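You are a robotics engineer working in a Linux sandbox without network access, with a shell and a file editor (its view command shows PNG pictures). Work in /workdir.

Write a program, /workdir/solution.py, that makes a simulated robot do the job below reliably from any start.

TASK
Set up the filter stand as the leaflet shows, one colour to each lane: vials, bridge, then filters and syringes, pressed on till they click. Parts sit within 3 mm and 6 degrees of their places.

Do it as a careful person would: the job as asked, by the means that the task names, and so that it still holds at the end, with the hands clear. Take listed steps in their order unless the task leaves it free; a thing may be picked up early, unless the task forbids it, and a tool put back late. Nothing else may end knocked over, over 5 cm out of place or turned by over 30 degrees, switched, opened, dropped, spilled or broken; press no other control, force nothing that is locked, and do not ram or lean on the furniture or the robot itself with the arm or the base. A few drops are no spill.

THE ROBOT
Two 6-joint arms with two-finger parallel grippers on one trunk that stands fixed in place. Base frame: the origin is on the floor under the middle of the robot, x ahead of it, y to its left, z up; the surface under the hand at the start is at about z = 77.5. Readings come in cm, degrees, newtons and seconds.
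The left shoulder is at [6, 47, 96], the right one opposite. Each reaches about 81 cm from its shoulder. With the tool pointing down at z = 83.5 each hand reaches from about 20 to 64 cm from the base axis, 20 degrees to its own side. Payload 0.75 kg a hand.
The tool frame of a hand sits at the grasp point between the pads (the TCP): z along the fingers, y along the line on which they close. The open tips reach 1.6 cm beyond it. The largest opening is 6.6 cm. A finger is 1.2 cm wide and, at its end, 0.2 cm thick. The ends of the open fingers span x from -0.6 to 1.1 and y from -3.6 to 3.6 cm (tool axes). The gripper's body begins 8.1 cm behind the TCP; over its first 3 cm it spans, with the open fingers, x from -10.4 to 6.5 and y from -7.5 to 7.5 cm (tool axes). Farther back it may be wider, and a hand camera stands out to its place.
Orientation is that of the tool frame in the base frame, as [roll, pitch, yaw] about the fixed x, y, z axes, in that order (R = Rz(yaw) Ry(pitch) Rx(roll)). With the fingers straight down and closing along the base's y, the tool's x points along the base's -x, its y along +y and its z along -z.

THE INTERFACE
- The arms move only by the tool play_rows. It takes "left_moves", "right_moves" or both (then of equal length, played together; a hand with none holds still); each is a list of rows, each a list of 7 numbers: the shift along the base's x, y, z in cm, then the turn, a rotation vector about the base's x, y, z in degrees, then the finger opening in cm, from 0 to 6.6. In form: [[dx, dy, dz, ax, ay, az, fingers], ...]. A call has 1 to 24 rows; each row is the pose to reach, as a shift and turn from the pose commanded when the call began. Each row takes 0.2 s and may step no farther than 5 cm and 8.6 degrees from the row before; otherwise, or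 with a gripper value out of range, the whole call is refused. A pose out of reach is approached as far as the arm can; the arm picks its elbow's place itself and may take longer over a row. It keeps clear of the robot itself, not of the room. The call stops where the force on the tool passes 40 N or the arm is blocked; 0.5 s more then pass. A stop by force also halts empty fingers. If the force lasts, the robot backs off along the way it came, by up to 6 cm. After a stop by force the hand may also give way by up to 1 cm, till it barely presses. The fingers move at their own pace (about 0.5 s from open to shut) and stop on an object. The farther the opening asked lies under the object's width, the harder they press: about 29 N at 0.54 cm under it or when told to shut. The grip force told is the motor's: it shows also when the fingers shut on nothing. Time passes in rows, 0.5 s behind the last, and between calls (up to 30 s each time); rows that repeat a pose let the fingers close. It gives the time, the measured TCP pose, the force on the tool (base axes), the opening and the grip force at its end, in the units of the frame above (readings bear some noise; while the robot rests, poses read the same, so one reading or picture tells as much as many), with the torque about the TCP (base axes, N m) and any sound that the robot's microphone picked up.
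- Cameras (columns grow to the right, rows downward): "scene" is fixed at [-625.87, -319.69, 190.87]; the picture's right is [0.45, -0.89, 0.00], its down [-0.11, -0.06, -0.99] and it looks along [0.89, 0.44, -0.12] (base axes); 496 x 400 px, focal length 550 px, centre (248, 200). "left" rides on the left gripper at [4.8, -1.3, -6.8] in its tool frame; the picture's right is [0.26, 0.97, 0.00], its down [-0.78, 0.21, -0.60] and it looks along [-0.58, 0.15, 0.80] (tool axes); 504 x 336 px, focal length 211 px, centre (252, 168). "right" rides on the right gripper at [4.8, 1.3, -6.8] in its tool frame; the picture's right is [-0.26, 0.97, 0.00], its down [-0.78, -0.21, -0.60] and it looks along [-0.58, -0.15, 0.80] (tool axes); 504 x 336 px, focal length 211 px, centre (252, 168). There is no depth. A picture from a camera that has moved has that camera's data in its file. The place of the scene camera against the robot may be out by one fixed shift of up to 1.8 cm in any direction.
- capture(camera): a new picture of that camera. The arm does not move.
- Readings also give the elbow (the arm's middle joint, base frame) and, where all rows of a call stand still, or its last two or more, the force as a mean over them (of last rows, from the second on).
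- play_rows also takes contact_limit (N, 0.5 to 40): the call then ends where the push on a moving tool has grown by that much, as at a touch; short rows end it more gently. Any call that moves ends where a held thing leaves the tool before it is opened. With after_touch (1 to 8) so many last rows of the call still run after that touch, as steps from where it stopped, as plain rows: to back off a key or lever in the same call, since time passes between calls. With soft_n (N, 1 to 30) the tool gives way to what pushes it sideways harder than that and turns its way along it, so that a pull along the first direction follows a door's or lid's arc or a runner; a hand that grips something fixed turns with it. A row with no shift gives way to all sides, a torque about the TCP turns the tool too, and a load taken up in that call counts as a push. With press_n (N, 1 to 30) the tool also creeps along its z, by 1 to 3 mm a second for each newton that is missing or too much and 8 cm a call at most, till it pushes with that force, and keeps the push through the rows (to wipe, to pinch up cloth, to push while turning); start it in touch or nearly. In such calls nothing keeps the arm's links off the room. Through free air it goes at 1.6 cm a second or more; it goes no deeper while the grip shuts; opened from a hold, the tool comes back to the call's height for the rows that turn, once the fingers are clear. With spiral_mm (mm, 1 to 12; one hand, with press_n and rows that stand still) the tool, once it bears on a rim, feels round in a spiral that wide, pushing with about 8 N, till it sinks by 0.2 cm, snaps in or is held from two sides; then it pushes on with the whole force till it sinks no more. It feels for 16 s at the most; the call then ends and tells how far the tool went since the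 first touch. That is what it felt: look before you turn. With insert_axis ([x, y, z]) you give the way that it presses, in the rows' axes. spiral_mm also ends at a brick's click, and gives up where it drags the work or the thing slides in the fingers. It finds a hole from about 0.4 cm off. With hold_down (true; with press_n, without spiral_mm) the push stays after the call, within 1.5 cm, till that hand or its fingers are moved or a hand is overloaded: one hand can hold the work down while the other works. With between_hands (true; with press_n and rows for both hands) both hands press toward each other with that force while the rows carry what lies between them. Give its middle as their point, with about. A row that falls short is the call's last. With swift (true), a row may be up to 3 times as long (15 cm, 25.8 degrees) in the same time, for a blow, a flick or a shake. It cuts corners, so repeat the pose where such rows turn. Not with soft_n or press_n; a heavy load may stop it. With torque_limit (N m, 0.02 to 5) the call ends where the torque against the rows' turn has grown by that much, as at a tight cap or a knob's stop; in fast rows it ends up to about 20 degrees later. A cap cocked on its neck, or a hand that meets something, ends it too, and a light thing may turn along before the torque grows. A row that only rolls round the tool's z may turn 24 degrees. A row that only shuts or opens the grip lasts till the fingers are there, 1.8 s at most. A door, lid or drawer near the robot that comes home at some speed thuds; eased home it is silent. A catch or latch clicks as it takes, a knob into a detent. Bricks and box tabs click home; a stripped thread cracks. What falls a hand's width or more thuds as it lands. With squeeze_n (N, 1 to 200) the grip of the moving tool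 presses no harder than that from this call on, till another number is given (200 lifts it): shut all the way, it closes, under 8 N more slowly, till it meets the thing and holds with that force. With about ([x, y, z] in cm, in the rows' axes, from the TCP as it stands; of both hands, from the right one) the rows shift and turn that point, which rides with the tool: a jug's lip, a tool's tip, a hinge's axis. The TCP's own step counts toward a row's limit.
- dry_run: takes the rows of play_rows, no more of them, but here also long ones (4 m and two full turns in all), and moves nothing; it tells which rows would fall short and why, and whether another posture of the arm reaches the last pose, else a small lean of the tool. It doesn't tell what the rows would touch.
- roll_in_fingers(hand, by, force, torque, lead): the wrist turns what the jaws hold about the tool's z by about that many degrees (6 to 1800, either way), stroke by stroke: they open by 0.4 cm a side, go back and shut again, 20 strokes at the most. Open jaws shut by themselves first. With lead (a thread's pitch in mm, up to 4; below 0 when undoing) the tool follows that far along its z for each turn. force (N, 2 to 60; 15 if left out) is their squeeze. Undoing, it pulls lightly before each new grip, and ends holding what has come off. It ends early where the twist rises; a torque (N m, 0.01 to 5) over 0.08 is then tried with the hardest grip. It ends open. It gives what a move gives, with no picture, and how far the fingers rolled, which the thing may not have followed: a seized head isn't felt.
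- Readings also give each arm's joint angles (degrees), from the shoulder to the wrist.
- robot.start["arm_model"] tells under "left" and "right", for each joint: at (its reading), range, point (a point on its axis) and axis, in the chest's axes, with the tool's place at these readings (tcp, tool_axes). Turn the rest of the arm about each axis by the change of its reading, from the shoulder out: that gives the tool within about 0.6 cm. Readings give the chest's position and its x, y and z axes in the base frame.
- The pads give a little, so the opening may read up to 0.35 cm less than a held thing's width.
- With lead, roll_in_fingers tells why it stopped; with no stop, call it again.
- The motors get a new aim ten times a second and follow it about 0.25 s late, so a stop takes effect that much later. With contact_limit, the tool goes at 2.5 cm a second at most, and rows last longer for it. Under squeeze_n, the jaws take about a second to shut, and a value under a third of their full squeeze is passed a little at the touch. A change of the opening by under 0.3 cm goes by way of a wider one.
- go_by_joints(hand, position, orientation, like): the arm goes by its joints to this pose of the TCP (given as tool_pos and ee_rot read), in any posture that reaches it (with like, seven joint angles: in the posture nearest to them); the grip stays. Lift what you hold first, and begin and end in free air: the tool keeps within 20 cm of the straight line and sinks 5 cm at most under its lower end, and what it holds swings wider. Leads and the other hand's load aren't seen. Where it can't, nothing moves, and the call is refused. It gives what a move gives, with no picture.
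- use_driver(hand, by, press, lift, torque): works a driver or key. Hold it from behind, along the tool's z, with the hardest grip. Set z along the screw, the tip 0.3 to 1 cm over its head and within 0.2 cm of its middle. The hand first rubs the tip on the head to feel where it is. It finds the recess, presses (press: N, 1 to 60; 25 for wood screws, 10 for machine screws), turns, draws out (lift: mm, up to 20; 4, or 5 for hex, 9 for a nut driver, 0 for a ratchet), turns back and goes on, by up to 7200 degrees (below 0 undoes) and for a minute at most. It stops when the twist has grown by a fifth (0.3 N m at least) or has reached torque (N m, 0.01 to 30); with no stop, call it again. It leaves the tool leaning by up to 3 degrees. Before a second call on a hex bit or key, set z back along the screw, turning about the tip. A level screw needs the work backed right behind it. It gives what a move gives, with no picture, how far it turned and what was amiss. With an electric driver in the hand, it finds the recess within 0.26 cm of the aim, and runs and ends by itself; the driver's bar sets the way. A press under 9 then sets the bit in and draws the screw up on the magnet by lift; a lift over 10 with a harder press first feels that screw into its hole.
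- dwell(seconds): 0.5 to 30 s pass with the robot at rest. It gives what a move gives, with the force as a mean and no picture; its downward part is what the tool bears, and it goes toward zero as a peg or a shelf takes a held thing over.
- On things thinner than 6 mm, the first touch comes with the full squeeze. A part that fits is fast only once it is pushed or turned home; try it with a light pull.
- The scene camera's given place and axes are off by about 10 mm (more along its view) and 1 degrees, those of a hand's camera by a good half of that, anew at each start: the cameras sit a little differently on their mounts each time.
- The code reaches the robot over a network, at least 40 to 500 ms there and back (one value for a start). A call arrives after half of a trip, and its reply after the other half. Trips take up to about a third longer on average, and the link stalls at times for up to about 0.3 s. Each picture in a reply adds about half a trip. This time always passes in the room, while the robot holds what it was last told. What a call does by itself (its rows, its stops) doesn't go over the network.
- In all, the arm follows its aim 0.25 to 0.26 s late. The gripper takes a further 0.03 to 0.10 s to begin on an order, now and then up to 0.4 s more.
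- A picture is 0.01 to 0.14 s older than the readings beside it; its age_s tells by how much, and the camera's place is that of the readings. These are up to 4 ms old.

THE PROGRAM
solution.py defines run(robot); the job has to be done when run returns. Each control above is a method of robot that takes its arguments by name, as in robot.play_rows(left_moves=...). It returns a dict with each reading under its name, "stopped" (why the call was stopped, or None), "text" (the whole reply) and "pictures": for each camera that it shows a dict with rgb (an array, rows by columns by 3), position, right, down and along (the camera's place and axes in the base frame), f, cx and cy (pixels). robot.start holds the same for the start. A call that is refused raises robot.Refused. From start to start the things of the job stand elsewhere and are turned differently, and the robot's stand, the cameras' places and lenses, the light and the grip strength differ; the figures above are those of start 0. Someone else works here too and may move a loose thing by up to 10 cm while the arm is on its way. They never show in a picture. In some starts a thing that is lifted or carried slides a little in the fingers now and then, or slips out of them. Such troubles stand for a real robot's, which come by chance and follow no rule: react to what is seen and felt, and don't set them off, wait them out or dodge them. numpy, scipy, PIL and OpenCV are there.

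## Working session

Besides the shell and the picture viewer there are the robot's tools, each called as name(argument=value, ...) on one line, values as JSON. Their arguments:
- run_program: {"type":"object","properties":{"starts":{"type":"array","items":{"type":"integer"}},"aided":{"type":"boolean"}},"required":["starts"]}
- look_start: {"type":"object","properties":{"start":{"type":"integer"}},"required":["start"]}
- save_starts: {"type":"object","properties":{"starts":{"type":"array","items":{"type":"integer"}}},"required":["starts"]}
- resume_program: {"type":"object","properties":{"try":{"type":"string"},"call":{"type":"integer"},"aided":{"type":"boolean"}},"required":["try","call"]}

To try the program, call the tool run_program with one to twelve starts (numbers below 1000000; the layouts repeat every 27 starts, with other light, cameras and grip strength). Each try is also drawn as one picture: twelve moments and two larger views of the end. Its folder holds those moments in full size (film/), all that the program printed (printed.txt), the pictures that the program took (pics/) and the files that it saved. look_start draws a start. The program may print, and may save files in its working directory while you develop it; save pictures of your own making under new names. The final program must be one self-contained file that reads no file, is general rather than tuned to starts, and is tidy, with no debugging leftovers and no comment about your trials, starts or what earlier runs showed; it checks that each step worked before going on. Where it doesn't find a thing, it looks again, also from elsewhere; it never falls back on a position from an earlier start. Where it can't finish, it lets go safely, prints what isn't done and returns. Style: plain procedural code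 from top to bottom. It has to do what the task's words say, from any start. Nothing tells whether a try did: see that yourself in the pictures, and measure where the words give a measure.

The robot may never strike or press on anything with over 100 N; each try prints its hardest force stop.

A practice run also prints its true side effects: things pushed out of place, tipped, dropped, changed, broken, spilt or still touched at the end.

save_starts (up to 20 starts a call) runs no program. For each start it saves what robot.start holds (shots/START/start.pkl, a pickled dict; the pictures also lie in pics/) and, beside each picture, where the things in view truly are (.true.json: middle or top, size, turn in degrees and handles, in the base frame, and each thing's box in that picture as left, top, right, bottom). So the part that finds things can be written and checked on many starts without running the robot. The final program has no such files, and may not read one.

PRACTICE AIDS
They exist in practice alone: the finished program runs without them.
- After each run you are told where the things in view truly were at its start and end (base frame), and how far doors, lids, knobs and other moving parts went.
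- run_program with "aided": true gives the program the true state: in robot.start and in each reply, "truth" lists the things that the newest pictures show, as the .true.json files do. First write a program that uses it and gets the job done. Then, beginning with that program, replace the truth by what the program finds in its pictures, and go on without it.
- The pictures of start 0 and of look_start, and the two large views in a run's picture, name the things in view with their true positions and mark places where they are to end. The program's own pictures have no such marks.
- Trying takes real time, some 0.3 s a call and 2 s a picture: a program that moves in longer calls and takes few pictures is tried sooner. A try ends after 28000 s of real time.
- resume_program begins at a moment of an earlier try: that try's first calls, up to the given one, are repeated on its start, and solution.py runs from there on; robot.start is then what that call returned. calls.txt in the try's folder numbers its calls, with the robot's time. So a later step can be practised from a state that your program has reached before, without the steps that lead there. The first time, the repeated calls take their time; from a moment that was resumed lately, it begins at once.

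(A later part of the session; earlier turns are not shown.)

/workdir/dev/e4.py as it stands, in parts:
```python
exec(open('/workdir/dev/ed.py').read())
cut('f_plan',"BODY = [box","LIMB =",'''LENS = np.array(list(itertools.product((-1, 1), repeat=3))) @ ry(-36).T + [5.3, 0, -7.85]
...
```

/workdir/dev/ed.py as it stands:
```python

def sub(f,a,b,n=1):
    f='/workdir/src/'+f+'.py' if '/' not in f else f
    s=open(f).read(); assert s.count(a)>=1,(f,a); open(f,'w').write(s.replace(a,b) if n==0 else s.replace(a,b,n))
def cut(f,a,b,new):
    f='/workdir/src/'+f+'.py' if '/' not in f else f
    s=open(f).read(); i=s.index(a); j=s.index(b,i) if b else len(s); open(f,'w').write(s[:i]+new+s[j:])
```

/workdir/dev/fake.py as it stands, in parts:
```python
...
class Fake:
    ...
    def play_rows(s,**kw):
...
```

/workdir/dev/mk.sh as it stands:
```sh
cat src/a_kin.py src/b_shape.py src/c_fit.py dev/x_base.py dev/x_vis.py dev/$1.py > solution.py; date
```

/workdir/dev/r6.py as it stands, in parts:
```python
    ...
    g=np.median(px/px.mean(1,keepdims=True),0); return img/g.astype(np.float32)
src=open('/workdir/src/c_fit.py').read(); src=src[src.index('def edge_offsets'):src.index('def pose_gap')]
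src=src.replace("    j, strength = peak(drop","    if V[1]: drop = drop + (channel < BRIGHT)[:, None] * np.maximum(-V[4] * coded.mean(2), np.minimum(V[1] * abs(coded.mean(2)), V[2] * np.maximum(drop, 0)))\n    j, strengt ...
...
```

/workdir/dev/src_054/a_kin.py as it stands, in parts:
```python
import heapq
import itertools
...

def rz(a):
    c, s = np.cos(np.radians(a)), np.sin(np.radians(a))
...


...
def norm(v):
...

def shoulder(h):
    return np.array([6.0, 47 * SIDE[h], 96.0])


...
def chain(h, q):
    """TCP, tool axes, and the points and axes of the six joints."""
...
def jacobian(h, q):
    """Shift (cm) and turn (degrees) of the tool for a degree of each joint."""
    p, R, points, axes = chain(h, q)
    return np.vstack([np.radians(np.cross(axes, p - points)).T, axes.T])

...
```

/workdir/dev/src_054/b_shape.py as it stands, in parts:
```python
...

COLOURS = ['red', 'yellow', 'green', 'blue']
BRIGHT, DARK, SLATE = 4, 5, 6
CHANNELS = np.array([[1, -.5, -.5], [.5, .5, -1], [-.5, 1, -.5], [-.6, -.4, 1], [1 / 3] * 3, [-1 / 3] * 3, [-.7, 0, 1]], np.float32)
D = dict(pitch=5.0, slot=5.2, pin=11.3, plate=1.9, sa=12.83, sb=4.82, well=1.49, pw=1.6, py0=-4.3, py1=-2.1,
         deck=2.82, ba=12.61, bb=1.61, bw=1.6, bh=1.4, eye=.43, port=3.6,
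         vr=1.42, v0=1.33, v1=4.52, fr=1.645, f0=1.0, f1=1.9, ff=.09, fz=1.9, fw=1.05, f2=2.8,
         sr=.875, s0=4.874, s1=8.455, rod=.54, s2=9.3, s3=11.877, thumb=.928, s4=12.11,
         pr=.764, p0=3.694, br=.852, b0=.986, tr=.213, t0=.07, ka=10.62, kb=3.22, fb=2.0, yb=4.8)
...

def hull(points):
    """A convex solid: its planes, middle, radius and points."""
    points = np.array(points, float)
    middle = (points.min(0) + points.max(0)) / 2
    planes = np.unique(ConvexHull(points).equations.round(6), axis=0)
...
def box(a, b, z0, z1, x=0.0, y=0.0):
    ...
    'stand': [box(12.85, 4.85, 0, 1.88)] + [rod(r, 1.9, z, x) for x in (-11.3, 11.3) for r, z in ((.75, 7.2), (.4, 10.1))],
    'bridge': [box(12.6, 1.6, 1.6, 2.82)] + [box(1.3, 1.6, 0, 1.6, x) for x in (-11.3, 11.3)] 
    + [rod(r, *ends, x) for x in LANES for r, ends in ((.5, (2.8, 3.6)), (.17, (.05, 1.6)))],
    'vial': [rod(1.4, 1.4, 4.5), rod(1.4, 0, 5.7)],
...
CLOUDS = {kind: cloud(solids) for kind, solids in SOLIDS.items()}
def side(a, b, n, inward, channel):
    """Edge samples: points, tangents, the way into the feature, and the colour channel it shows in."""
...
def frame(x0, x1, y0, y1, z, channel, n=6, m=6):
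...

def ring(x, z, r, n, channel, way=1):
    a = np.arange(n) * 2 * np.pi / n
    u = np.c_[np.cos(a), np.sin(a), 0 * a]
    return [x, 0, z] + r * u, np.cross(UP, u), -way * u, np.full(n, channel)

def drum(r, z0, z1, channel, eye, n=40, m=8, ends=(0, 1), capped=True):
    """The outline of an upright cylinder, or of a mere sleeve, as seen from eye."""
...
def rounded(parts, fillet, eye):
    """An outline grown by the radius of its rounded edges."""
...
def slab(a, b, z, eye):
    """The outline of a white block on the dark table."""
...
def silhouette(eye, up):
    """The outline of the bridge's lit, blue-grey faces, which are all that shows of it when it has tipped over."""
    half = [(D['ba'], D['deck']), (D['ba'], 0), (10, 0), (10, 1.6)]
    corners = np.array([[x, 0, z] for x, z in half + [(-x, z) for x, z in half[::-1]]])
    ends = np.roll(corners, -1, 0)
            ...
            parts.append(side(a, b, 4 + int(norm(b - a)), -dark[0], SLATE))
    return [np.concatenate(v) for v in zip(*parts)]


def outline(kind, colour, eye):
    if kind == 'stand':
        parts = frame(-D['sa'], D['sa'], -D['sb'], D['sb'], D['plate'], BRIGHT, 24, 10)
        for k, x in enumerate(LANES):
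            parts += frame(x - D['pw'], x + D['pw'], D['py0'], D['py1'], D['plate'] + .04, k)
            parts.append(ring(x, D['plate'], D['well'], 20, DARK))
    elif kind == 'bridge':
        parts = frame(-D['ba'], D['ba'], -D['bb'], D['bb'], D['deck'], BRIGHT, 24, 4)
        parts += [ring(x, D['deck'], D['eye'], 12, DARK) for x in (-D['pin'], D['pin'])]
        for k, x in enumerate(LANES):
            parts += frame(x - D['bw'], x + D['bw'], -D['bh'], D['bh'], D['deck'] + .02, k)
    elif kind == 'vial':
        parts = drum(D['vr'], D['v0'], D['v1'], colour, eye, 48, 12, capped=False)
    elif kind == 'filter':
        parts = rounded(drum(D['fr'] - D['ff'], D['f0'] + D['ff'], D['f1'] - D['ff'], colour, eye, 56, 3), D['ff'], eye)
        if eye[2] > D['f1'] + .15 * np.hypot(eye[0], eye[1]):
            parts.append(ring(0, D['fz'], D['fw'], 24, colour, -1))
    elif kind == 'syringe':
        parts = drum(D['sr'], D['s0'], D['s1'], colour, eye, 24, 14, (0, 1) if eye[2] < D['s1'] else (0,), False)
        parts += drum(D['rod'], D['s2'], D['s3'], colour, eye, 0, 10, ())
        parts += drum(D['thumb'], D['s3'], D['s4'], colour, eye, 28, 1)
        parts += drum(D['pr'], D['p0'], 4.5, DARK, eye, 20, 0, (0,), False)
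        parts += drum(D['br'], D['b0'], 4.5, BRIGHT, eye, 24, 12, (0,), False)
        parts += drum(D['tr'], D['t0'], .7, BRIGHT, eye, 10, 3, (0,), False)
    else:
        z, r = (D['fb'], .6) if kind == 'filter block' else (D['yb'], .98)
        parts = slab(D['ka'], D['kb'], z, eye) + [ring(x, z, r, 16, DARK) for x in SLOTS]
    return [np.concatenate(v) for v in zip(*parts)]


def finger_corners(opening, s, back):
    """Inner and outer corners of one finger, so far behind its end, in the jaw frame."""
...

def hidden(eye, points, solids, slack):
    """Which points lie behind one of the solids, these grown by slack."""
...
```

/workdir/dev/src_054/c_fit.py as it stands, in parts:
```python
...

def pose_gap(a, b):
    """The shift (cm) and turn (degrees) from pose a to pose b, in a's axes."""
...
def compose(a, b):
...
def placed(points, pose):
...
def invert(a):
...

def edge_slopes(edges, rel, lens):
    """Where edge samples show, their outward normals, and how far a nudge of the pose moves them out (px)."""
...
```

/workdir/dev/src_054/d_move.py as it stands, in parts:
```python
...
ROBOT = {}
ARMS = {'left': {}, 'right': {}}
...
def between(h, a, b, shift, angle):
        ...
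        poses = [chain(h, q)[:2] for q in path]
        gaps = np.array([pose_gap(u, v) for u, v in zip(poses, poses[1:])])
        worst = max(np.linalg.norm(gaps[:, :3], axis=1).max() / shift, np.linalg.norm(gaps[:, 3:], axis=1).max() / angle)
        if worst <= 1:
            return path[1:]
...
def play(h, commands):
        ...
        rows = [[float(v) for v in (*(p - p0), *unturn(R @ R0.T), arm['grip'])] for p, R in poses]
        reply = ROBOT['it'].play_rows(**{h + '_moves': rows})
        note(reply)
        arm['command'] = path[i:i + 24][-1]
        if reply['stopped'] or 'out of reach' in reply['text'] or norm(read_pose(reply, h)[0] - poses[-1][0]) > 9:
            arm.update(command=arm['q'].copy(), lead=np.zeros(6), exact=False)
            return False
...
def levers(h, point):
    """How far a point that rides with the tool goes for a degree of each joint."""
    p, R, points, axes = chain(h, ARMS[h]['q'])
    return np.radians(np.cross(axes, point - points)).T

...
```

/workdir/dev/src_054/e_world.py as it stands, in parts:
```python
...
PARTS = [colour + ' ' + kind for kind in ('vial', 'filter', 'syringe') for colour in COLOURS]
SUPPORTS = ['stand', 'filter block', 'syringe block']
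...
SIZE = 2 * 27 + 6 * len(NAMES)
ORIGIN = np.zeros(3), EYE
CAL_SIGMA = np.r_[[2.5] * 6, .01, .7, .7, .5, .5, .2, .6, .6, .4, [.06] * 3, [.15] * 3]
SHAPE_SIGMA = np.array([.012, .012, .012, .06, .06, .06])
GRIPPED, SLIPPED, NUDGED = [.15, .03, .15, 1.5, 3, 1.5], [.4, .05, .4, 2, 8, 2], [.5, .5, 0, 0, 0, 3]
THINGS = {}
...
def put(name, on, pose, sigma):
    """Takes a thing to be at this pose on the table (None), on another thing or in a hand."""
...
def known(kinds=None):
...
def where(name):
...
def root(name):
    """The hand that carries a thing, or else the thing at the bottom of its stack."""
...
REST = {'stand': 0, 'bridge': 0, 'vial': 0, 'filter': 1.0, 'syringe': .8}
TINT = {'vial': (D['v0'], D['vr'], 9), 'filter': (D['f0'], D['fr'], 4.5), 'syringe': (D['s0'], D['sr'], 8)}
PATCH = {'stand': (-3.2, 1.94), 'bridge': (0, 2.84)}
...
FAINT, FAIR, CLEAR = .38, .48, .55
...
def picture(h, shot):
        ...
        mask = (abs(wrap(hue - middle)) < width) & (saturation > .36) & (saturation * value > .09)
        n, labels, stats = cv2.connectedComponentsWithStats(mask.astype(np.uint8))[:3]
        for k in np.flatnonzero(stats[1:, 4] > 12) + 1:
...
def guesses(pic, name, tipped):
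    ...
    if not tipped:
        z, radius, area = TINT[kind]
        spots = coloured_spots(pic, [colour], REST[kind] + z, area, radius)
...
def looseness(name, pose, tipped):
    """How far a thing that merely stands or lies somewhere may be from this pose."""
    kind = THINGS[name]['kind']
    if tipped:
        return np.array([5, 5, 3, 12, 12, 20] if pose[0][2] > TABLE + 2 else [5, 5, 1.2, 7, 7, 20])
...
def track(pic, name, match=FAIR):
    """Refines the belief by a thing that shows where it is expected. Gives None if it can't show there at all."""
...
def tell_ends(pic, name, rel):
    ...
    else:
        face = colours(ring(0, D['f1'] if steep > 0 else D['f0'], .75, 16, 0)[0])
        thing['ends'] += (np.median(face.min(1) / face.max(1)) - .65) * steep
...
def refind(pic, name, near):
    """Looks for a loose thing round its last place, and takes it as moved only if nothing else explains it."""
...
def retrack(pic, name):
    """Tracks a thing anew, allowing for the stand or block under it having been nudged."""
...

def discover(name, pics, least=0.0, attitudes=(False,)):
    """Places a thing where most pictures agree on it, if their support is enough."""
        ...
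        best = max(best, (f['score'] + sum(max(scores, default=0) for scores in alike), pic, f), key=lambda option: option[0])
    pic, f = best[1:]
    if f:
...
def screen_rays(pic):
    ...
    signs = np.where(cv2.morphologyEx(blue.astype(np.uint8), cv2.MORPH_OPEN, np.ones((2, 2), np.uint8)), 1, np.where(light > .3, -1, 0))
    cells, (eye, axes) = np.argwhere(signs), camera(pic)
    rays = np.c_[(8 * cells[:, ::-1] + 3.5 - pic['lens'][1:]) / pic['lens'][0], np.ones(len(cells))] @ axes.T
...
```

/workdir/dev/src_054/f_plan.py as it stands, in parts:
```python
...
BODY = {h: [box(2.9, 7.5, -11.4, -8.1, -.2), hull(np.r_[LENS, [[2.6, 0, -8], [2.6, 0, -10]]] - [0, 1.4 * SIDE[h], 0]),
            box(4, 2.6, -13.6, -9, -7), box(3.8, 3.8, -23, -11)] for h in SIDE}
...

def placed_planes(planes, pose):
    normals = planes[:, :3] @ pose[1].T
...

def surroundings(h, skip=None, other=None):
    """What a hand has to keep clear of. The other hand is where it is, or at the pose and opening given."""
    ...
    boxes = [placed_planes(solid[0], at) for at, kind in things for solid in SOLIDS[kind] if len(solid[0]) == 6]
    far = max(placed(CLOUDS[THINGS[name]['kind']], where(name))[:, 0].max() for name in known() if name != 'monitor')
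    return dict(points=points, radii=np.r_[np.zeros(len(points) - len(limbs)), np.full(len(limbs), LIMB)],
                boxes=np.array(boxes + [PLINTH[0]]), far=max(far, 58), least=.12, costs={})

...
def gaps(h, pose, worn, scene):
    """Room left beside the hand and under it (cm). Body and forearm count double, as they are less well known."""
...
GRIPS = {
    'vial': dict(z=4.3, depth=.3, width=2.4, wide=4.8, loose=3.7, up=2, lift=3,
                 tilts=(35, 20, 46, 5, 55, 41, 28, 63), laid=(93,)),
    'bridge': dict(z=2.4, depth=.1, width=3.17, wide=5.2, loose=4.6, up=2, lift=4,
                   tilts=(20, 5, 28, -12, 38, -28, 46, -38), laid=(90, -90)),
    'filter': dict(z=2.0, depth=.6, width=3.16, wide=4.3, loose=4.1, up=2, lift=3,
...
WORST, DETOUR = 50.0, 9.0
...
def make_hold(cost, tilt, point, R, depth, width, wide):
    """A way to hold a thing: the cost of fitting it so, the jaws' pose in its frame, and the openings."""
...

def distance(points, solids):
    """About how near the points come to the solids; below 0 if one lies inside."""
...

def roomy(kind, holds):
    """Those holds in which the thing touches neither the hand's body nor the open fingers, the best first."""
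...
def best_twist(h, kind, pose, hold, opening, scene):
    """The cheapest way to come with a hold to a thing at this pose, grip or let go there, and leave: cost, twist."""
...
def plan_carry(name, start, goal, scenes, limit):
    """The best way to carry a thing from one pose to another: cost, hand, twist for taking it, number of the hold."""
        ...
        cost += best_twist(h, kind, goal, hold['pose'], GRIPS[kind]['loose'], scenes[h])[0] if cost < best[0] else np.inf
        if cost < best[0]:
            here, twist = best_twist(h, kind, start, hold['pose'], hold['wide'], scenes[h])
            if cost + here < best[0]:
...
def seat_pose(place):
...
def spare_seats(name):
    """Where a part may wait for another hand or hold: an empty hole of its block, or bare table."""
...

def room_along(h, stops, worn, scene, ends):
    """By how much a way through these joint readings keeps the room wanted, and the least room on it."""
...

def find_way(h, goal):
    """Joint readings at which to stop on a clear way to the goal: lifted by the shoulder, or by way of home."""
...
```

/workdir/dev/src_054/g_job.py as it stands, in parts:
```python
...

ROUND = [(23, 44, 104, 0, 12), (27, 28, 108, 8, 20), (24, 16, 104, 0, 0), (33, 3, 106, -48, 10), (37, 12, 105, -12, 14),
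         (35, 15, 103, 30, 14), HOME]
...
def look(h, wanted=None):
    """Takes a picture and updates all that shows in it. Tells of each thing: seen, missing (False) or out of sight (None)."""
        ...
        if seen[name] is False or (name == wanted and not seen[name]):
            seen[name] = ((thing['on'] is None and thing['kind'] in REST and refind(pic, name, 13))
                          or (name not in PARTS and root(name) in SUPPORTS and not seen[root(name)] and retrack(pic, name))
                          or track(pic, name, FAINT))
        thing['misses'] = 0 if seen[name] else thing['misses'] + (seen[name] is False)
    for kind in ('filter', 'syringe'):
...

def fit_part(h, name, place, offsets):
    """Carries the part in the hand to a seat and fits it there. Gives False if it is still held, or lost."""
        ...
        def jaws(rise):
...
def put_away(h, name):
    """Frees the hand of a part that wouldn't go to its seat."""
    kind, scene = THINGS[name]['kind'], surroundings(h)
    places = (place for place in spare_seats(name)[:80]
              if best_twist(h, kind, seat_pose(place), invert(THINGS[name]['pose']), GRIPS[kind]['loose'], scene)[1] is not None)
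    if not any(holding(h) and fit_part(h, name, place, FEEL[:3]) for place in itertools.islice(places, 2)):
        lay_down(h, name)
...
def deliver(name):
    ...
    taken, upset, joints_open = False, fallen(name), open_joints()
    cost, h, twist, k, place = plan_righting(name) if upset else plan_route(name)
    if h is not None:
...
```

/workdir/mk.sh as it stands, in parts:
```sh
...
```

```bash
cd /workdir && python3 - <<'E'
exec(open('dev/ed.py').read())
import re
# ---- geometry helpers first
c=open('src/c_fit.py').read(); i,j=c.index('def pose_gap'),c.index('def edge_slopes'); geo=c[i:j]; open('src/c_fit.py','w').write(c[:i]+c[j:])
f=open('src/f_plan.py').read(); i,j=f.index('def placed_planes'),f.index('def surroundings'); geo2=f[i:j]; f=f[:i]+f[j:]
i,j=f.index('def distance'),f.index('def roomy'); dist=f[i:j]; f=f[:i]+f[j:]; open('src/f_plan.py','w').write(f)
cut('a_kin','import heapq','def rz(a):','''"""Sets up the filter stand: vials, bridge, then filters and syringes, one colour to each lane.

The hand cameras' pictures are matched against the parts' outlines. One Kalman filter holds the places of all things
together with the errors of the arms and cameras, and every look refines it. Each part is then carried by the hand
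and hold that leave most room, lowered into its seat in small steps, and checked by its click and by a further look.
Units are cm and degrees. A pose is a pair of position and rotation matrix.
"""
import heapq
import itertools
import re

import cv2
import numpy as np
from scipy.spatial import ConvexHull, cKDTree
from scipy.spatial.transform import Rotation as Rot

# ---------------------------------------------------------------- geometry

TABLE = 77.5
UP = np.array([0.0, 0.0, 1.0])
EYE = np.eye(3)
ORIGIN = np.zeros(3), EYE


''')
sub('e_world',"ORIGIN = np.zeros(3), EYE\n","")
sub('a_kin','def shoulder(h):',geo+geo2+'''# ---------------------------------------------------------------- the arms' joints

SIDE = {'left': 1.0, 'right': -1.0}
UPPER, CRANK, FORE, HAND = 30.0, 5.955, 30.0, 19.975
LONG = float(np.hypot(UPPER, CRANK))
LIMITS = np.array([[-170, 170], [-100, 68], [8, 172], [-168, 168], [-100, 121], [-168, 168]])


def shoulder(h):''')
sub('b_shape','def hidden(',dist+'def hidden(')
sub('a_kin','''    p, R, points, axes = chain(h, q)
    return np.vstack''','''    p, _, points, axes = chain(h, q)
    return np.vstack''')
sub('d_move','''    p, R, points, axes = chain(h, q)
    reach''','''    p, R, points, _ = chain(h, q)
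    reach''')
sub('d_move',"    p, R, points, axes = chain(h, ARMS[h]['q'])\n","    points, axes = chain(h, ARMS[h]['q'])[2:]\n")
sub('d_move','''        gaps = np.array([pose_gap(u, v) for u, v in zip(poses, poses[1:])])
        worst = max(np.linalg.norm(gaps[:, :3], axis=1).max() / shift, np.linalg.norm(gaps[:, 3:], axis=1).max() / angle)
''','''        steps = [pose_gap(u, v) for u, v in zip(poses, poses[1:])]
        worst = max(max(norm(step[:3]) / shift, norm(step[3:]) / angle) for step in steps)
''')
sub('d_move','''        reply = ROBOT['it'].play_rows(**{h + '_moves': rows})
''','''        try:
            reply = ROBOT['it'].play_rows(**{h + '_moves': rows})
        except ROBOT['it'].Refused:
            return False
''')
sub('e_world',"        n, labels, stats = cv2.connectedComponentsWithStats(mask.astype(np.uint8))[:3]","        labels, stats = cv2.connectedComponentsWithStats(mask.astype(np.uint8))[1:3]")
sub('g_job',"    cost, h, twist, k, place = plan_righting","    _, h, twist, k, place = plan_righting")
# ---- sizes by thing
cut('b_shape','D = dict(','\n\n\ndef hull','''# Sizes, from the middle of each thing's foot. Lengths and widths are half ones; a round piece is radius, foot, top.
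STAND = dict(length=12.83, width=4.82, top=1.9, post=11.3, well=1.49, patch=(1.6, -4.3, -2.1))
BRIDGE = dict(length=12.61, width=1.61, deck=2.82, eye=.43, patch=(1.6, 1.4))
VIAL = dict(sleeve=(1.42, 1.33, 4.52))
FILTER = dict(disc=(1.645, 1.0, 1.9), fillet=.09, face=1.05)
SYRINGE = dict(tip=(.213, .07, .7), barrel=(.852, .986, 4.5), piston=(.764, 3.694, 4.5), sleeve=(.875, 4.874, 8.455),
               rod=(.54, 9.3, 11.877), thumb=(.928, 11.877, 12.11))
BLOCKS = {'filter block': dict(length=10.62, width=3.22, top=2.0, hole=.6),
          'syringe block': dict(length=10.62, width=3.22, top=4.8, hole=.98)}
LANES = (np.arange(4) - 1.5) * 5.0
SLOTS = (np.arange(4) - 1.5) * 5.2''')
cut('b_shape','def outline(kind, colour, eye):','    return [np.concatenate(v) for v in zip(*parts)]\n\n\ndef finger_corners','''def outline(kind, colour, eye):
    """The edges by which a thing of this kind and colour shows from eye, in its own frame."""
    if kind == 'stand':
        a, b, z, (half, y0, y1) = (STAND[key] for key in ('length', 'width', 'top', 'patch'))
        parts = frame(-a, a, -b, b, z, BRIGHT, 24, 10)
        for k, x in enumerate(LANES):
            parts += frame(x - half, x + half, y0, y1, z + .04, k) + [ring(x, z, STAND['well'], 20, DARK)]
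    elif kind == 'bridge':
        a, b, z, (half, y) = (BRIDGE[key] for key in ('length', 'width', 'deck', 'patch'))
        parts = frame(-a, a, -b, b, z, BRIGHT, 24, 4)
        parts += [ring(x, z, BRIDGE['eye'], 12, DARK) for x in (-STAND['post'], STAND['post'])]
        for k, x in enumerate(LANES):
            parts += frame(x - half, x + half, -y, y, z + .02, k)
    elif kind == 'vial':
        parts = drum(*VIAL['sleeve'], colour, eye, 48, 12, capped=False)
    elif kind == 'filter':
        (r, foot, top), fillet = FILTER['disc'], FILTER['fillet']
        parts = rounded(drum(r - fillet, foot + fillet, top - fillet, colour, eye, 56, 3), fillet, eye)
        if eye[2] > top + .15 * np.hypot(eye[0], eye[1]):
            parts.append(ring(0, top, FILTER['face'], 24, colour, -1))
    elif kind == 'syringe':
        parts = drum(*SYRINGE['sleeve'], colour, eye, 24, 14, (0, 1) if eye[2] < SYRINGE['sleeve'][2] else (0,), False)
        parts += drum(*SYRINGE['rod'], colour, eye, 0, 10, ())
        parts += drum(*SYRINGE['thumb'], colour, eye, 28, 1)
        parts += drum(*SYRINGE['piston'], DARK, eye, 20, 0, (0,), False)
        parts += drum(*SYRINGE['barrel'], BRIGHT, eye, 24, 12, (0,), False)
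        parts += drum(*SYRINGE['tip'], BRIGHT, eye, 10, 3, (0,), False)
    else:
        a, b, z, hole = (BLOCKS[kind][key] for key in ('length', 'width', 'top', 'hole'))
        parts = slab(a, b, z, eye) + [ring(x, z, hole, 16, DARK) for x in SLOTS]
''')
sub('b_shape',"    half = [(D['ba'], D['deck']), (D['ba'], 0), (10, 0), (10, 1.6)]\n","    half, width = [(BRIDGE['length'], BRIDGE['deck']), (BRIDGE['length'], 0), (10, 0), (10, 1.6)], BRIDGE['width']\n")
sub('b_shape',"D['bb']","width",0)
sub('e_world',"TINT = {'vial': (D['v0'], D['vr'], 9), 'filter': (D['f0'], D['fr'], 4.5), 'syringe': (D['s0'], D['sr'], 8)}","# The coloured piece of each part, and the area with which it shows; place of the rows of patches across and up\nTINT = {'vial': (VIAL['sleeve'], 9), 'filter': (FILTER['disc'], 4.5), 'syringe': (SYRINGE['sleeve'], 8)}")
sub('e_world',"        z, radius, area = TINT[kind]","        (radius, z, _), area = TINT[kind]")
sub('e_world',"ring(0, D['f1'] if steep > 0 else D['f0'], .75, 16, 0)","ring(0, FILTER['disc'][2 if steep > 0 else 1], .75, 16, 0)")
sub('e_world',"D['deck']","BRIDGE['deck']",0)
sub('f_plan',"    far = max(placed(CLOUDS[THINGS[name]['kind']], where(name))[:, 0].max() for name in known() if name != 'monitor')","    fars = [placed(CLOUDS[THINGS[name]['kind']], where(name))[:, 0].max() for name in known() if name != 'monitor']")
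sub('f_plan',"far=max(far, 58)","far=max(fars + [58])")
s=open('src/f_plan.py').read(); i,j=s.index('def room_along'),s.index('def find_way'); s=s[:i]+re.sub(r'\brun\b','gone',s[i:j])+s[j:]; open('src/f_plan.py','w').write(s)
E
grep -n "D\['" src/*.py; awk 'length>120 {print FILENAME":"FNR": "$0}' src/*.py
```

```text
src/b_shape.py:144:            parts += frame(x - half, x + half, y0, y1, z + .04, k) + [ring(x, z, STAND['well'], 20, DARK)]
src/b_shape.py:148:        parts += [ring(x, z, BRIDGE['eye'], 12, DARK) for x in (-STAND['post'], STAND['post'])]
src/b_shape.py:7: CHANNELS = np.array([[1, -.5, -.5], [.5, .5, -1], [-.5, 1, -.5], [-.6, -.4, 1], [1 / 3] * 3, [-1 / 3] * 3, [-.7, 0, 1]], np.float32)
src/b_shape.py:53:     'stand': [box(12.85, 4.85, 0, 1.88)] + [rod(r, 1.9, z, x) for x in (-11.3, 11.3) for r, z in ((.75, 7.2), (.4, 10.1))],
src/b_shape.py:71:     return a + t[:, None] * (b - a), np.tile((b - a) / norm(b - a), (n, 1)), np.tile(np.array(inward, float), (n, 1)), np.full(n, channel)
src/b_shape.py:75:     return [side([x0, y0, z], [x1, y0, z], n, [0, 1, 0], channel), side([x0, y1, z], [x1, y1, z], n, [0, -1, 0], channel),
src/b_shape.py:76:             side([x0, y0, z], [x0, y1, z], m, [1, 0, 0], channel), side([x1, y0, z], [x1, y1, z], m, [-1, 0, 0], channel)]
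src/b_shape.py:129:     edges += [(corners[k] - width * EYE[1], corners[k] + width * EYE[1], faces[k - 1], faces[k]) for k in (0, 1, 2, 5, 6, 7)]
src/d_move.py:11:     return np.array(reply[h + '_tool_pos'], float), Rot.from_euler('xyz', reply[h + '_ee_rot'], degrees=True).as_matrix()
src/e_world.py:22:     """The covariance of a thing's pose, from sigma along and about the axes of the hand or the support that it is on."""
src/e_world.py:44:     return [name for name, thing in THINGS.items() if thing['pose'] is not None and (kinds is None or thing['kind'] in kinds)]
src/e_world.py:136: # For a part that has fallen: where along it the middle of a coloured spot may be, and the tilts at which it comes to rest
src/e_world.py:278:     """Colour and place of the spots of about this area, were they at the height z; with radius, by a round thing's foot."""
src/e_world.py:294:     for (i, a), (j, b) in sorted(((a, b) for a in spots for b in spots if a[0] < b[0]), key=lambda v: v[0][0] - v[1][0]):
src/e_world.py:365:             found.update(pose=settled(compose(view, found['rel']), name, tipped), score=found['count'] * found['match'] ** 4)
src/e_world.py:393:     """Sums what speaks for a part's top being its top: a vial's narrow neck, a filter's white face. Turns the belief over if need be."""
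src/e_world.py:425:         put('bridge', thing['on'], compose(thing['pose'], (np.zeros(3), rz(180))), GRIPPED if thing['on'] else [.3, .3, .2, 2, 2, 2])
src/e_world.py:485:         alike = [[g['score'] for g in fits if norm(g['pose'][0] - f['pose'][0]) < 3 and g['pose'][1][:, 2] @ f['pose'][1][:, 2] > .95]
src/e_world.py:487:         best = max(best, (f['score'] + sum(max(scores, default=0) for scores in alike), pic, f), key=lambda option: option[0])
src/e_world.py:539:     blue = (blue > 1.14 * np.median(blue[light > .25])) & (light > .14) & (light < .4) & (img[..., 0] > .75 * img[..., 1])
src/e_world.py:540:     signs = np.where(cv2.morphologyEx(blue.astype(np.uint8), cv2.MORPH_OPEN, np.ones((2, 2), np.uint8)), 1, np.where(light > .3, -1, 0))
src/e_world.py:553:     for reach, step, sweep in (((24, 90), 3, range(-60, 61, 10)), ((6, 6), 1, range(-18, 19, 3)), ((2, 2), .4, range(-5, 6))):
src/e_world.py:588:     """Finds the things in a round of pictures, and with them the errors of the arms. Only their colours tell them apart."""
src/e_world.py:615:         THINGS[name] = dict(kind=kind, colour=colour, pose=None, on=None, ends=np.inf, misses=0, states=slice(54 + 6 * k, 60 + 6 * k))
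src/f_plan.py:38:     planes, points = [solid[0] for solid in solids], [finger_corners(opening, s, back) for s in (-1, 1) for back in (0, 3, 6)]
src/f_plan.py:51:     beside = [((local @ planes[:, :3].T + planes[:, 3]).max(1) - radii).min(initial=9) for planes in [s[0] for s in BODY[h]] + worn[0]]
src/f_plan.py:89: # Grips on a fallen thing: the cost of fitting it so (infinite if it's only for moving it), point, turn, depth, width, wide
src/f_plan.py:116:     return make_hold(cost, tilt, [x, 0, grip['z'] + .07 * max(0, tilt - 63)], rz(az), grip['depth'], grip['width'], grip['wide'])
src/f_plan.py:170:                     total = cost + 8 * (np.maximum(0, [1.3, .45] - least) ** 2).sum() if (least > scene['least']).all() else np.inf
src/f_plan.py:182:         cost += best_twist(h, kind, goal, hold['pose'], GRIPS[kind]['loose'], scenes[h])[0] if cost < best[0] else np.inf
src/f_plan.py:221:             options = [option for option in options if norm(option[1][0] - spots[-1][1][0]) > (7 if kind == 'bridge' else 3.9)]
src/f_plan.py:240:     if best[0] > DETOUR + 5 and plan_carry(name, start, start, scenes, 2 * WORST)[1] and plan_carry(name, goal, goal, scenes, 2 * WORST)[1]:
src/f_plan.py:259:         cost, twist = best_twist(h, kind, where(name), hold['pose'], hold['wide'], dict(scenes[h], least=least, costs={}))
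src/f_plan.py:298:     wanted = np.minimum(2, np.minimum(.7 * ends[0] + .12 * (gone - 4).clip(0), .7 * ends[1] + .12 * (gone[-1] - gone - 4).clip(0)))
src/g_job.py:7: SECOND_ROUND = [(30, 62, 106, 10, 10), (40, 45, 108, 0, 10), (44, 25, 110, 0, 12), (39, 7, 108, -25, 20), (20, 12, 104, -70, -8)]
src/g_job.py:18:     """Takes a picture and updates all that shows in it. Tells of each thing: seen, missing (False) or out of sight (None)."""
src/g_job.py:33:                           or (name not in PARTS and root(name) in SUPPORTS and not seen[root(name)] and retrack(pic, name))
src/g_job.py:249:         twist = best_twist(h, kind, seat_pose(place), invert(THINGS[name]['pose']), GRIPS[kind]['loose'], surroundings(h))[1]
src/g_job.py:273:         seated = snap_in(h, name, spot, dip) if snapping else set_down(h, name, spot, dip, (jaws(0)[0] + shift, jaws(0)[1]))
src/g_job.py:300:               if best_twist(h, kind, seat_pose(place), invert(THINGS[name]['pose']), GRIPS[kind]['loose'], scene)[1] is not None)
```

```bash
cd /workdir && python3 - <<'E'
exec(open('dev/ed.py').read())
B='b_shape';W='e_world';P='f_plan';J='g_job'
sub(B,"[-.6, -.4, 1], [1 / 3] * 3,","[-.6, -.4, 1],\n                     [1 / 3] * 3,")
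sub(B,"COLOURS = ['red'","# An edge shows in one channel: as one of the lanes' colours, as bright, as dark, or as the bridge's blue-grey\nCOLOURS = ['red'")
sub(B,"[box(12.85, 4.85, 0, 1.88)] + [rod","[box(12.85, 4.85, 0, 1.88)]\n    + [rod")
sub(B,"for x in (-11.3, 11.3)] \n","for x in (-11.3, 11.3)]\n")
sub(B,"    return a + t[:, None] * (b - a), np.tile((b - a) / norm(b - a), (n, 1)), np.tile(np.array(inward, float), (n, 1)), np.full(n, channel)",
"    tangent, inward = (b - a) / norm(b - a), np.array(inward, float)\n    return a + t[:, None] * (b - a), np.tile(tangent, (n, 1)), np.tile(inward, (n, 1)), np.full(n, channel)")
cut(B,"    return [side([x0, y0, z]","\n\n\ndef ring",'''    return ([side([x0, y, z], [x1, y, z], n, [0, s, 0], channel) for y, s in ((y0, 1), (y1, -1))]
            + [side([x, y0, z], [x, y1, z], m, [s, 0, 0], channel) for x, s in ((x0, 1), (x1, -1))])''')
sub(B,"faces[k - 1], faces[k]) for k","faces[k - 1], faces[k])\n              for k")
sub('d_move',"    return np.array(reply[h + '_tool_pos'], float), Rot.from_euler('xyz', reply[h + '_ee_rot'], degrees=True).as_matrix()",
"    axes = Rot.from_euler('xyz', reply[h + '_ee_rot'], degrees=True).as_matrix()\n    return np.array(reply[h + '_tool_pos'], float), axes")
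sub(W,"from sigma along and about the axes of the hand or the support that it is on.","from sigma along and about the axes of the hand or support it is on.")
sub(W,"for name, thing in THINGS.items() if thing['pose'] is not None and (kinds","for name, thing in THINGS.items()\n            if thing['pose'] is not None and (kinds")
sub(W,"# For a part that has fallen: where along it the middle of a coloured spot may be, and the tilts at which it comes to rest","# For a fallen part: where along it the middle of a coloured spot may be, and the tilts at which it comes to rest")
sub(W,"Colour and place of the spots of about this area, were they at the height z; with radius, by a round thing's foot.","Colour and place of spots of about this area, were they at the height z; with radius, by a round thing's foot.")
sub(W,"    for (i, a), (j, b) in sorted(((a, b) for a in spots for b in spots if a[0] < b[0]), key=lambda v: v[0][0] - v[1][0]):",
"    pairs = [(a, b) for a in spots for b in spots if a[0] < b[0]]\n    for (i, a), (j, b) in sorted(pairs, key=lambda pair: pair[0][0] - pair[1][0]):")
sub(W,"name, tipped), score=found['count']","name, tipped),\n                         score=found['count']")
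sub(W,"a vial's narrow neck, a filter's white face. Turns the belief over if need be.\"\"\"","a vial's narrow neck, a filter's white face.\n\n    Turns the belief over where the sum speaks against it.\n    \"\"\"")
sub(W,"        put('bridge', thing['on'], compose(thing['pose'], (np.zeros(3), rz(180))), GRIPPED if thing['on'] else [.3, .3, .2, 2, 2, 2])",
"        sigma = GRIPPED if thing['on'] else [.3, .3, .2, 2, 2, 2]\n        put('bridge', thing['on'], compose(thing['pose'], (np.zeros(3), rz(180))), sigma)")
cut(W,"        alike = [[g['score']","    pic, f = best[1:]",'''        alike = [[g['score'] for g in fits if agree(f['pose'], g['pose'])] for fits in found]
        support = f['score'] + sum(max(scores, default=0) for scores in alike)
        best = max(best, (support, pic, f), key=lambda option: option[0])
''')
sub(W,"def discover(",'''def agree(a, b):
    return norm(b[0] - a[0]) < 3 and a[1][:, 2] @ b[1][:, 2] > .95


def discover(''')
cut(W,"    blue = (blue > 1.14","    cells, (eye, axes)",'''    blue = (blue > 1.14 * np.median(blue[light > .25])) & (img[..., 0] > .75 * img[..., 1])
    blue = (blue & (light > .14) & (light < .4)).astype(np.uint8)
    signs = np.where(cv2.morphologyEx(blue, cv2.MORPH_OPEN, np.ones((2, 2), np.uint8)), 1, np.where(light > .3, -1, 0))
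''')
sub(W,"    for reach, step, sweep in (((24, 90), 3, range(-60, 61, 10)), ((6, 6), 1, range(-18, 19, 3)), ((2, 2), .4, range(-5, 6))):",
"    grids = ((24, 90), 3, range(-60, 61, 10)), ((6, 6), 1, range(-18, 19, 3)), ((2, 2), .4, range(-5, 6))\n    for reach, step, sweep in grids:")
sub(W,"Finds the things in a round of pictures, and with them the errors of the arms. Only their colours tell them apart.","Finds the things in a round of pictures, and with them the errors of the arms.")
sub(W,"ends=np.inf, misses=0, states=","ends=np.inf, misses=0,\n                            states=")
sub(P,"    planes, points = [solid[0] for solid in solids], [finger","    planes = [solid[0] for solid in solids]\n    points = [finger")
sub(P,".min(initial=9) for planes in [s[0] for s in BODY[h]] + worn[0]]",".min(initial=9)\n              for planes in [solid[0] for solid in BODY[h]] + worn[0]]")
sub(P,"# Grips on a fallen thing: the cost of fitting it so (infinite if it's only for moving it), point, turn, depth, width, wide","# Grips on a fallen thing: the cost of fitting it so (infinite if only for moving it), point, turn, depth, width, wide")
sub(P,"    return make_hold(cost, tilt, [x, 0, grip['z'] + .07 * max(0, tilt - 63)], rz(az),","    point = [x, 0, grip['z'] + .07 * max(0, tilt - 63)]\n    return make_hold(cost, tilt, point, rz(az),")
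sub(P,"                    total = cost + 8 * (np.maximum(0, [1.3, .45] - least) ** 2).sum() if (least > scene['least']).all() else np.inf",
"                    lack = np.maximum(0, [1.3, .45] - least)\n                    total = cost + 8 * lack @ lack if (least > scene['least']).all() else np.inf")
sub(P,"        cost += best_twist(h, kind, goal, hold['pose'], GRIPS[kind]['loose'], scenes[h])[0] if cost < best[0] else np.inf",
"        if cost < best[0]:\n            cost += best_twist(h, kind, goal, hold['pose'], GRIPS[kind]['loose'], scenes[h])[0]")
sub(P,"if norm(option[1][0] - spots[-1][1][0]) > (7 if kind == 'bridge' else 3.9)]","if norm(option[1][0] - spots[-1][1][0]) > apart]")
sub(P,'''    kind = THINGS[name]['kind']
    taken, middle''','''    kind, apart = THINGS[name]['kind'], 7 if name == 'bridge' else 3.9
    taken, middle''')
sub(P,"    if best[0] > DETOUR + 5 and plan_carry(name, start, start, scenes, 2 * WORST)[1] and plan_carry(name, goal, goal, scenes, 2 * WORST)[1]:",
"    if best[0] > DETOUR + 5 and all(plan_carry(name, end, end, scenes, 2 * WORST)[1] for end in (start, goal)):")
sub(P,"        cost, twist = best_twist(h, kind, where(name), hold['pose'], hold['wide'], dict(scenes[h], least=least, costs={}))",
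"        tight = dict(scenes[h], least=least, costs={})\n        cost, twist = best_twist(h, kind, where(name), hold['pose'], hold['wide'], tight)")
sub(P,"    wanted = np.minimum(2, np.minimum(.7 * ends[0] + .12 * (gone - 4).clip(0), .7 * ends[1] + .12 * (gone[-1] - gone - 4).clip(0)))",
"    leaving, arriving = .7 * ends[0] + .12 * (gone - 4).clip(0), .7 * ends[1] + .12 * (gone[-1] - gone - 4).clip(0)\n    wanted = np.minimum(2, np.minimum(leaving, arriving))")
sub(J,"(39, 7, 108, -25, 20), (20, 12","(39, 7, 108, -25, 20),\n                (20, 12")
sub(J,"ROUND = [(23","# Places to look from, for the left hand and mirrored for the right: x, y, z, and the fingers' bearing and tilt\nROUND = [(23")
sub(J,"Takes a picture and updates all that shows in it. Tells of each thing: seen, missing (False) or out of sight (None).","Takes a picture and updates all it shows. Tells of each thing: seen, missing (False) or out of sight (None).")
sub(J,'''            seen[name] = ((thing['on'] is None and thing['kind'] in REST and refind(pic, name, 13))
                          or (name not in PARTS and root(name) in SUPPORTS and not seen[root(name)] and retrack(pic, name))
                          or track(pic, name, FAINT))
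''','''            loose = thing['on'] is None and thing['kind'] in REST
            fixed = name not in PARTS and root(name) in SUPPORTS and not seen[root(name)]
            seen[name] = (loose and refind(pic, name, 13)) or (fixed and retrack(pic, name)) or track(pic, name, FAINT)
''')
sub(J,"        twist = best_twist(h, kind, seat_pose(place), invert(THINGS[name]['pose']), GRIPS[kind]['loose'], surroundings(h))[1]","        twist = seating_twist(h, name, place, surroundings(h))")
sub(J,'''    kind, scene = THINGS[name]['kind'], surroundings(h)
    places = (place for place in spare_seats(name)[:80]
              if best_twist(h, kind, seat_pose(place), invert(THINGS[name]['pose']), GRIPS[kind]['loose'], scene)[1] is not None)
''','''    scene = surroundings(h)
    places = (place for place in spare_seats(name)[:80] if seating_twist(h, name, place, scene) is not None)
''')
sub(J,"def fit_part(",'''def seating_twist(h, name, place, scene):
    """How the part in the hand is best turned at a seat; None if the hand can't bring it there."""
    kind = THINGS[name]['kind']
    return best_twist(h, kind, seat_pose(place), invert(THINGS[name]['pose']), GRIPS[kind]['loose'], scene)[1]


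def fit_part(''')
sub(J,"        seated = snap_in(h, name, spot, dip) if snapping else set_down(h, name, spot, dip, (jaws(0)[0] + shift, jaws(0)[1]))",
"        if snapping:\n            seated = snap_in(h, name, spot, dip)\n        else:\n            seated = set_down(h, name, spot, dip, (jaws(0)[0] + shift, jaws(0)[1]))")
E
awk 'length>120 {print FILENAME":"FNR": "$0}' src/*.py
cat > dev/g6.py <<'E'
import glob,numpy as np
def load(d):
    g={}
    for f in sorted(glob.glob(d+'/*.py')): exec(compile(open(f).read(),f,'exec'),g)
    return g
a,b=load('/workdir/dev/src_054'),load('/workdir/src'); rng=np.random.default_rng(0); worst=0
for kind in ['stand','bridge','vial','filter','syringe','filter block','syringe block']:
    for _ in range(30):
        e=rng.normal(size=3)*12
        for u,v in zip(a['outline'](kind,1,e),b['outline'](kind,1,e)): worst=max(worst,abs(u-v).max())
        for u,v in zip(a['silhouette'](e,np.array([0,1.,0])),b['silhouette'](e,np.array([0,1.,0]))): worst=max(worst,abs(u-v).max(initial=0))
print(worst,[len(a['ALL_HOLDS'][k])-len(b['ALL_HOLDS'][k]) for k in a['GRIPS']])
E
python3 dev/g6.py; python3 dev/g5.py 0 3 | sed 's/np.float64//g'
```

```text
0 [0, 0, 0, 0]
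053_start254 red vial 7 [([54.8, 3.3, 78.8], 93)] (array([55. ,  3.1, 78.9]), 90) 3s
      0 ((20.05283350342265), 'left') None 13s
053_start243 red syringe 23 [([51.9, 9.9, 82.8], 30)] (array([51.6, 10.1, 82.9]), 30) 15s
      0 ((6.612371658600739), 'right') red filter 20s
```

```bash
cd /workdir && ./mk.sh
```

```text
(no output)
```

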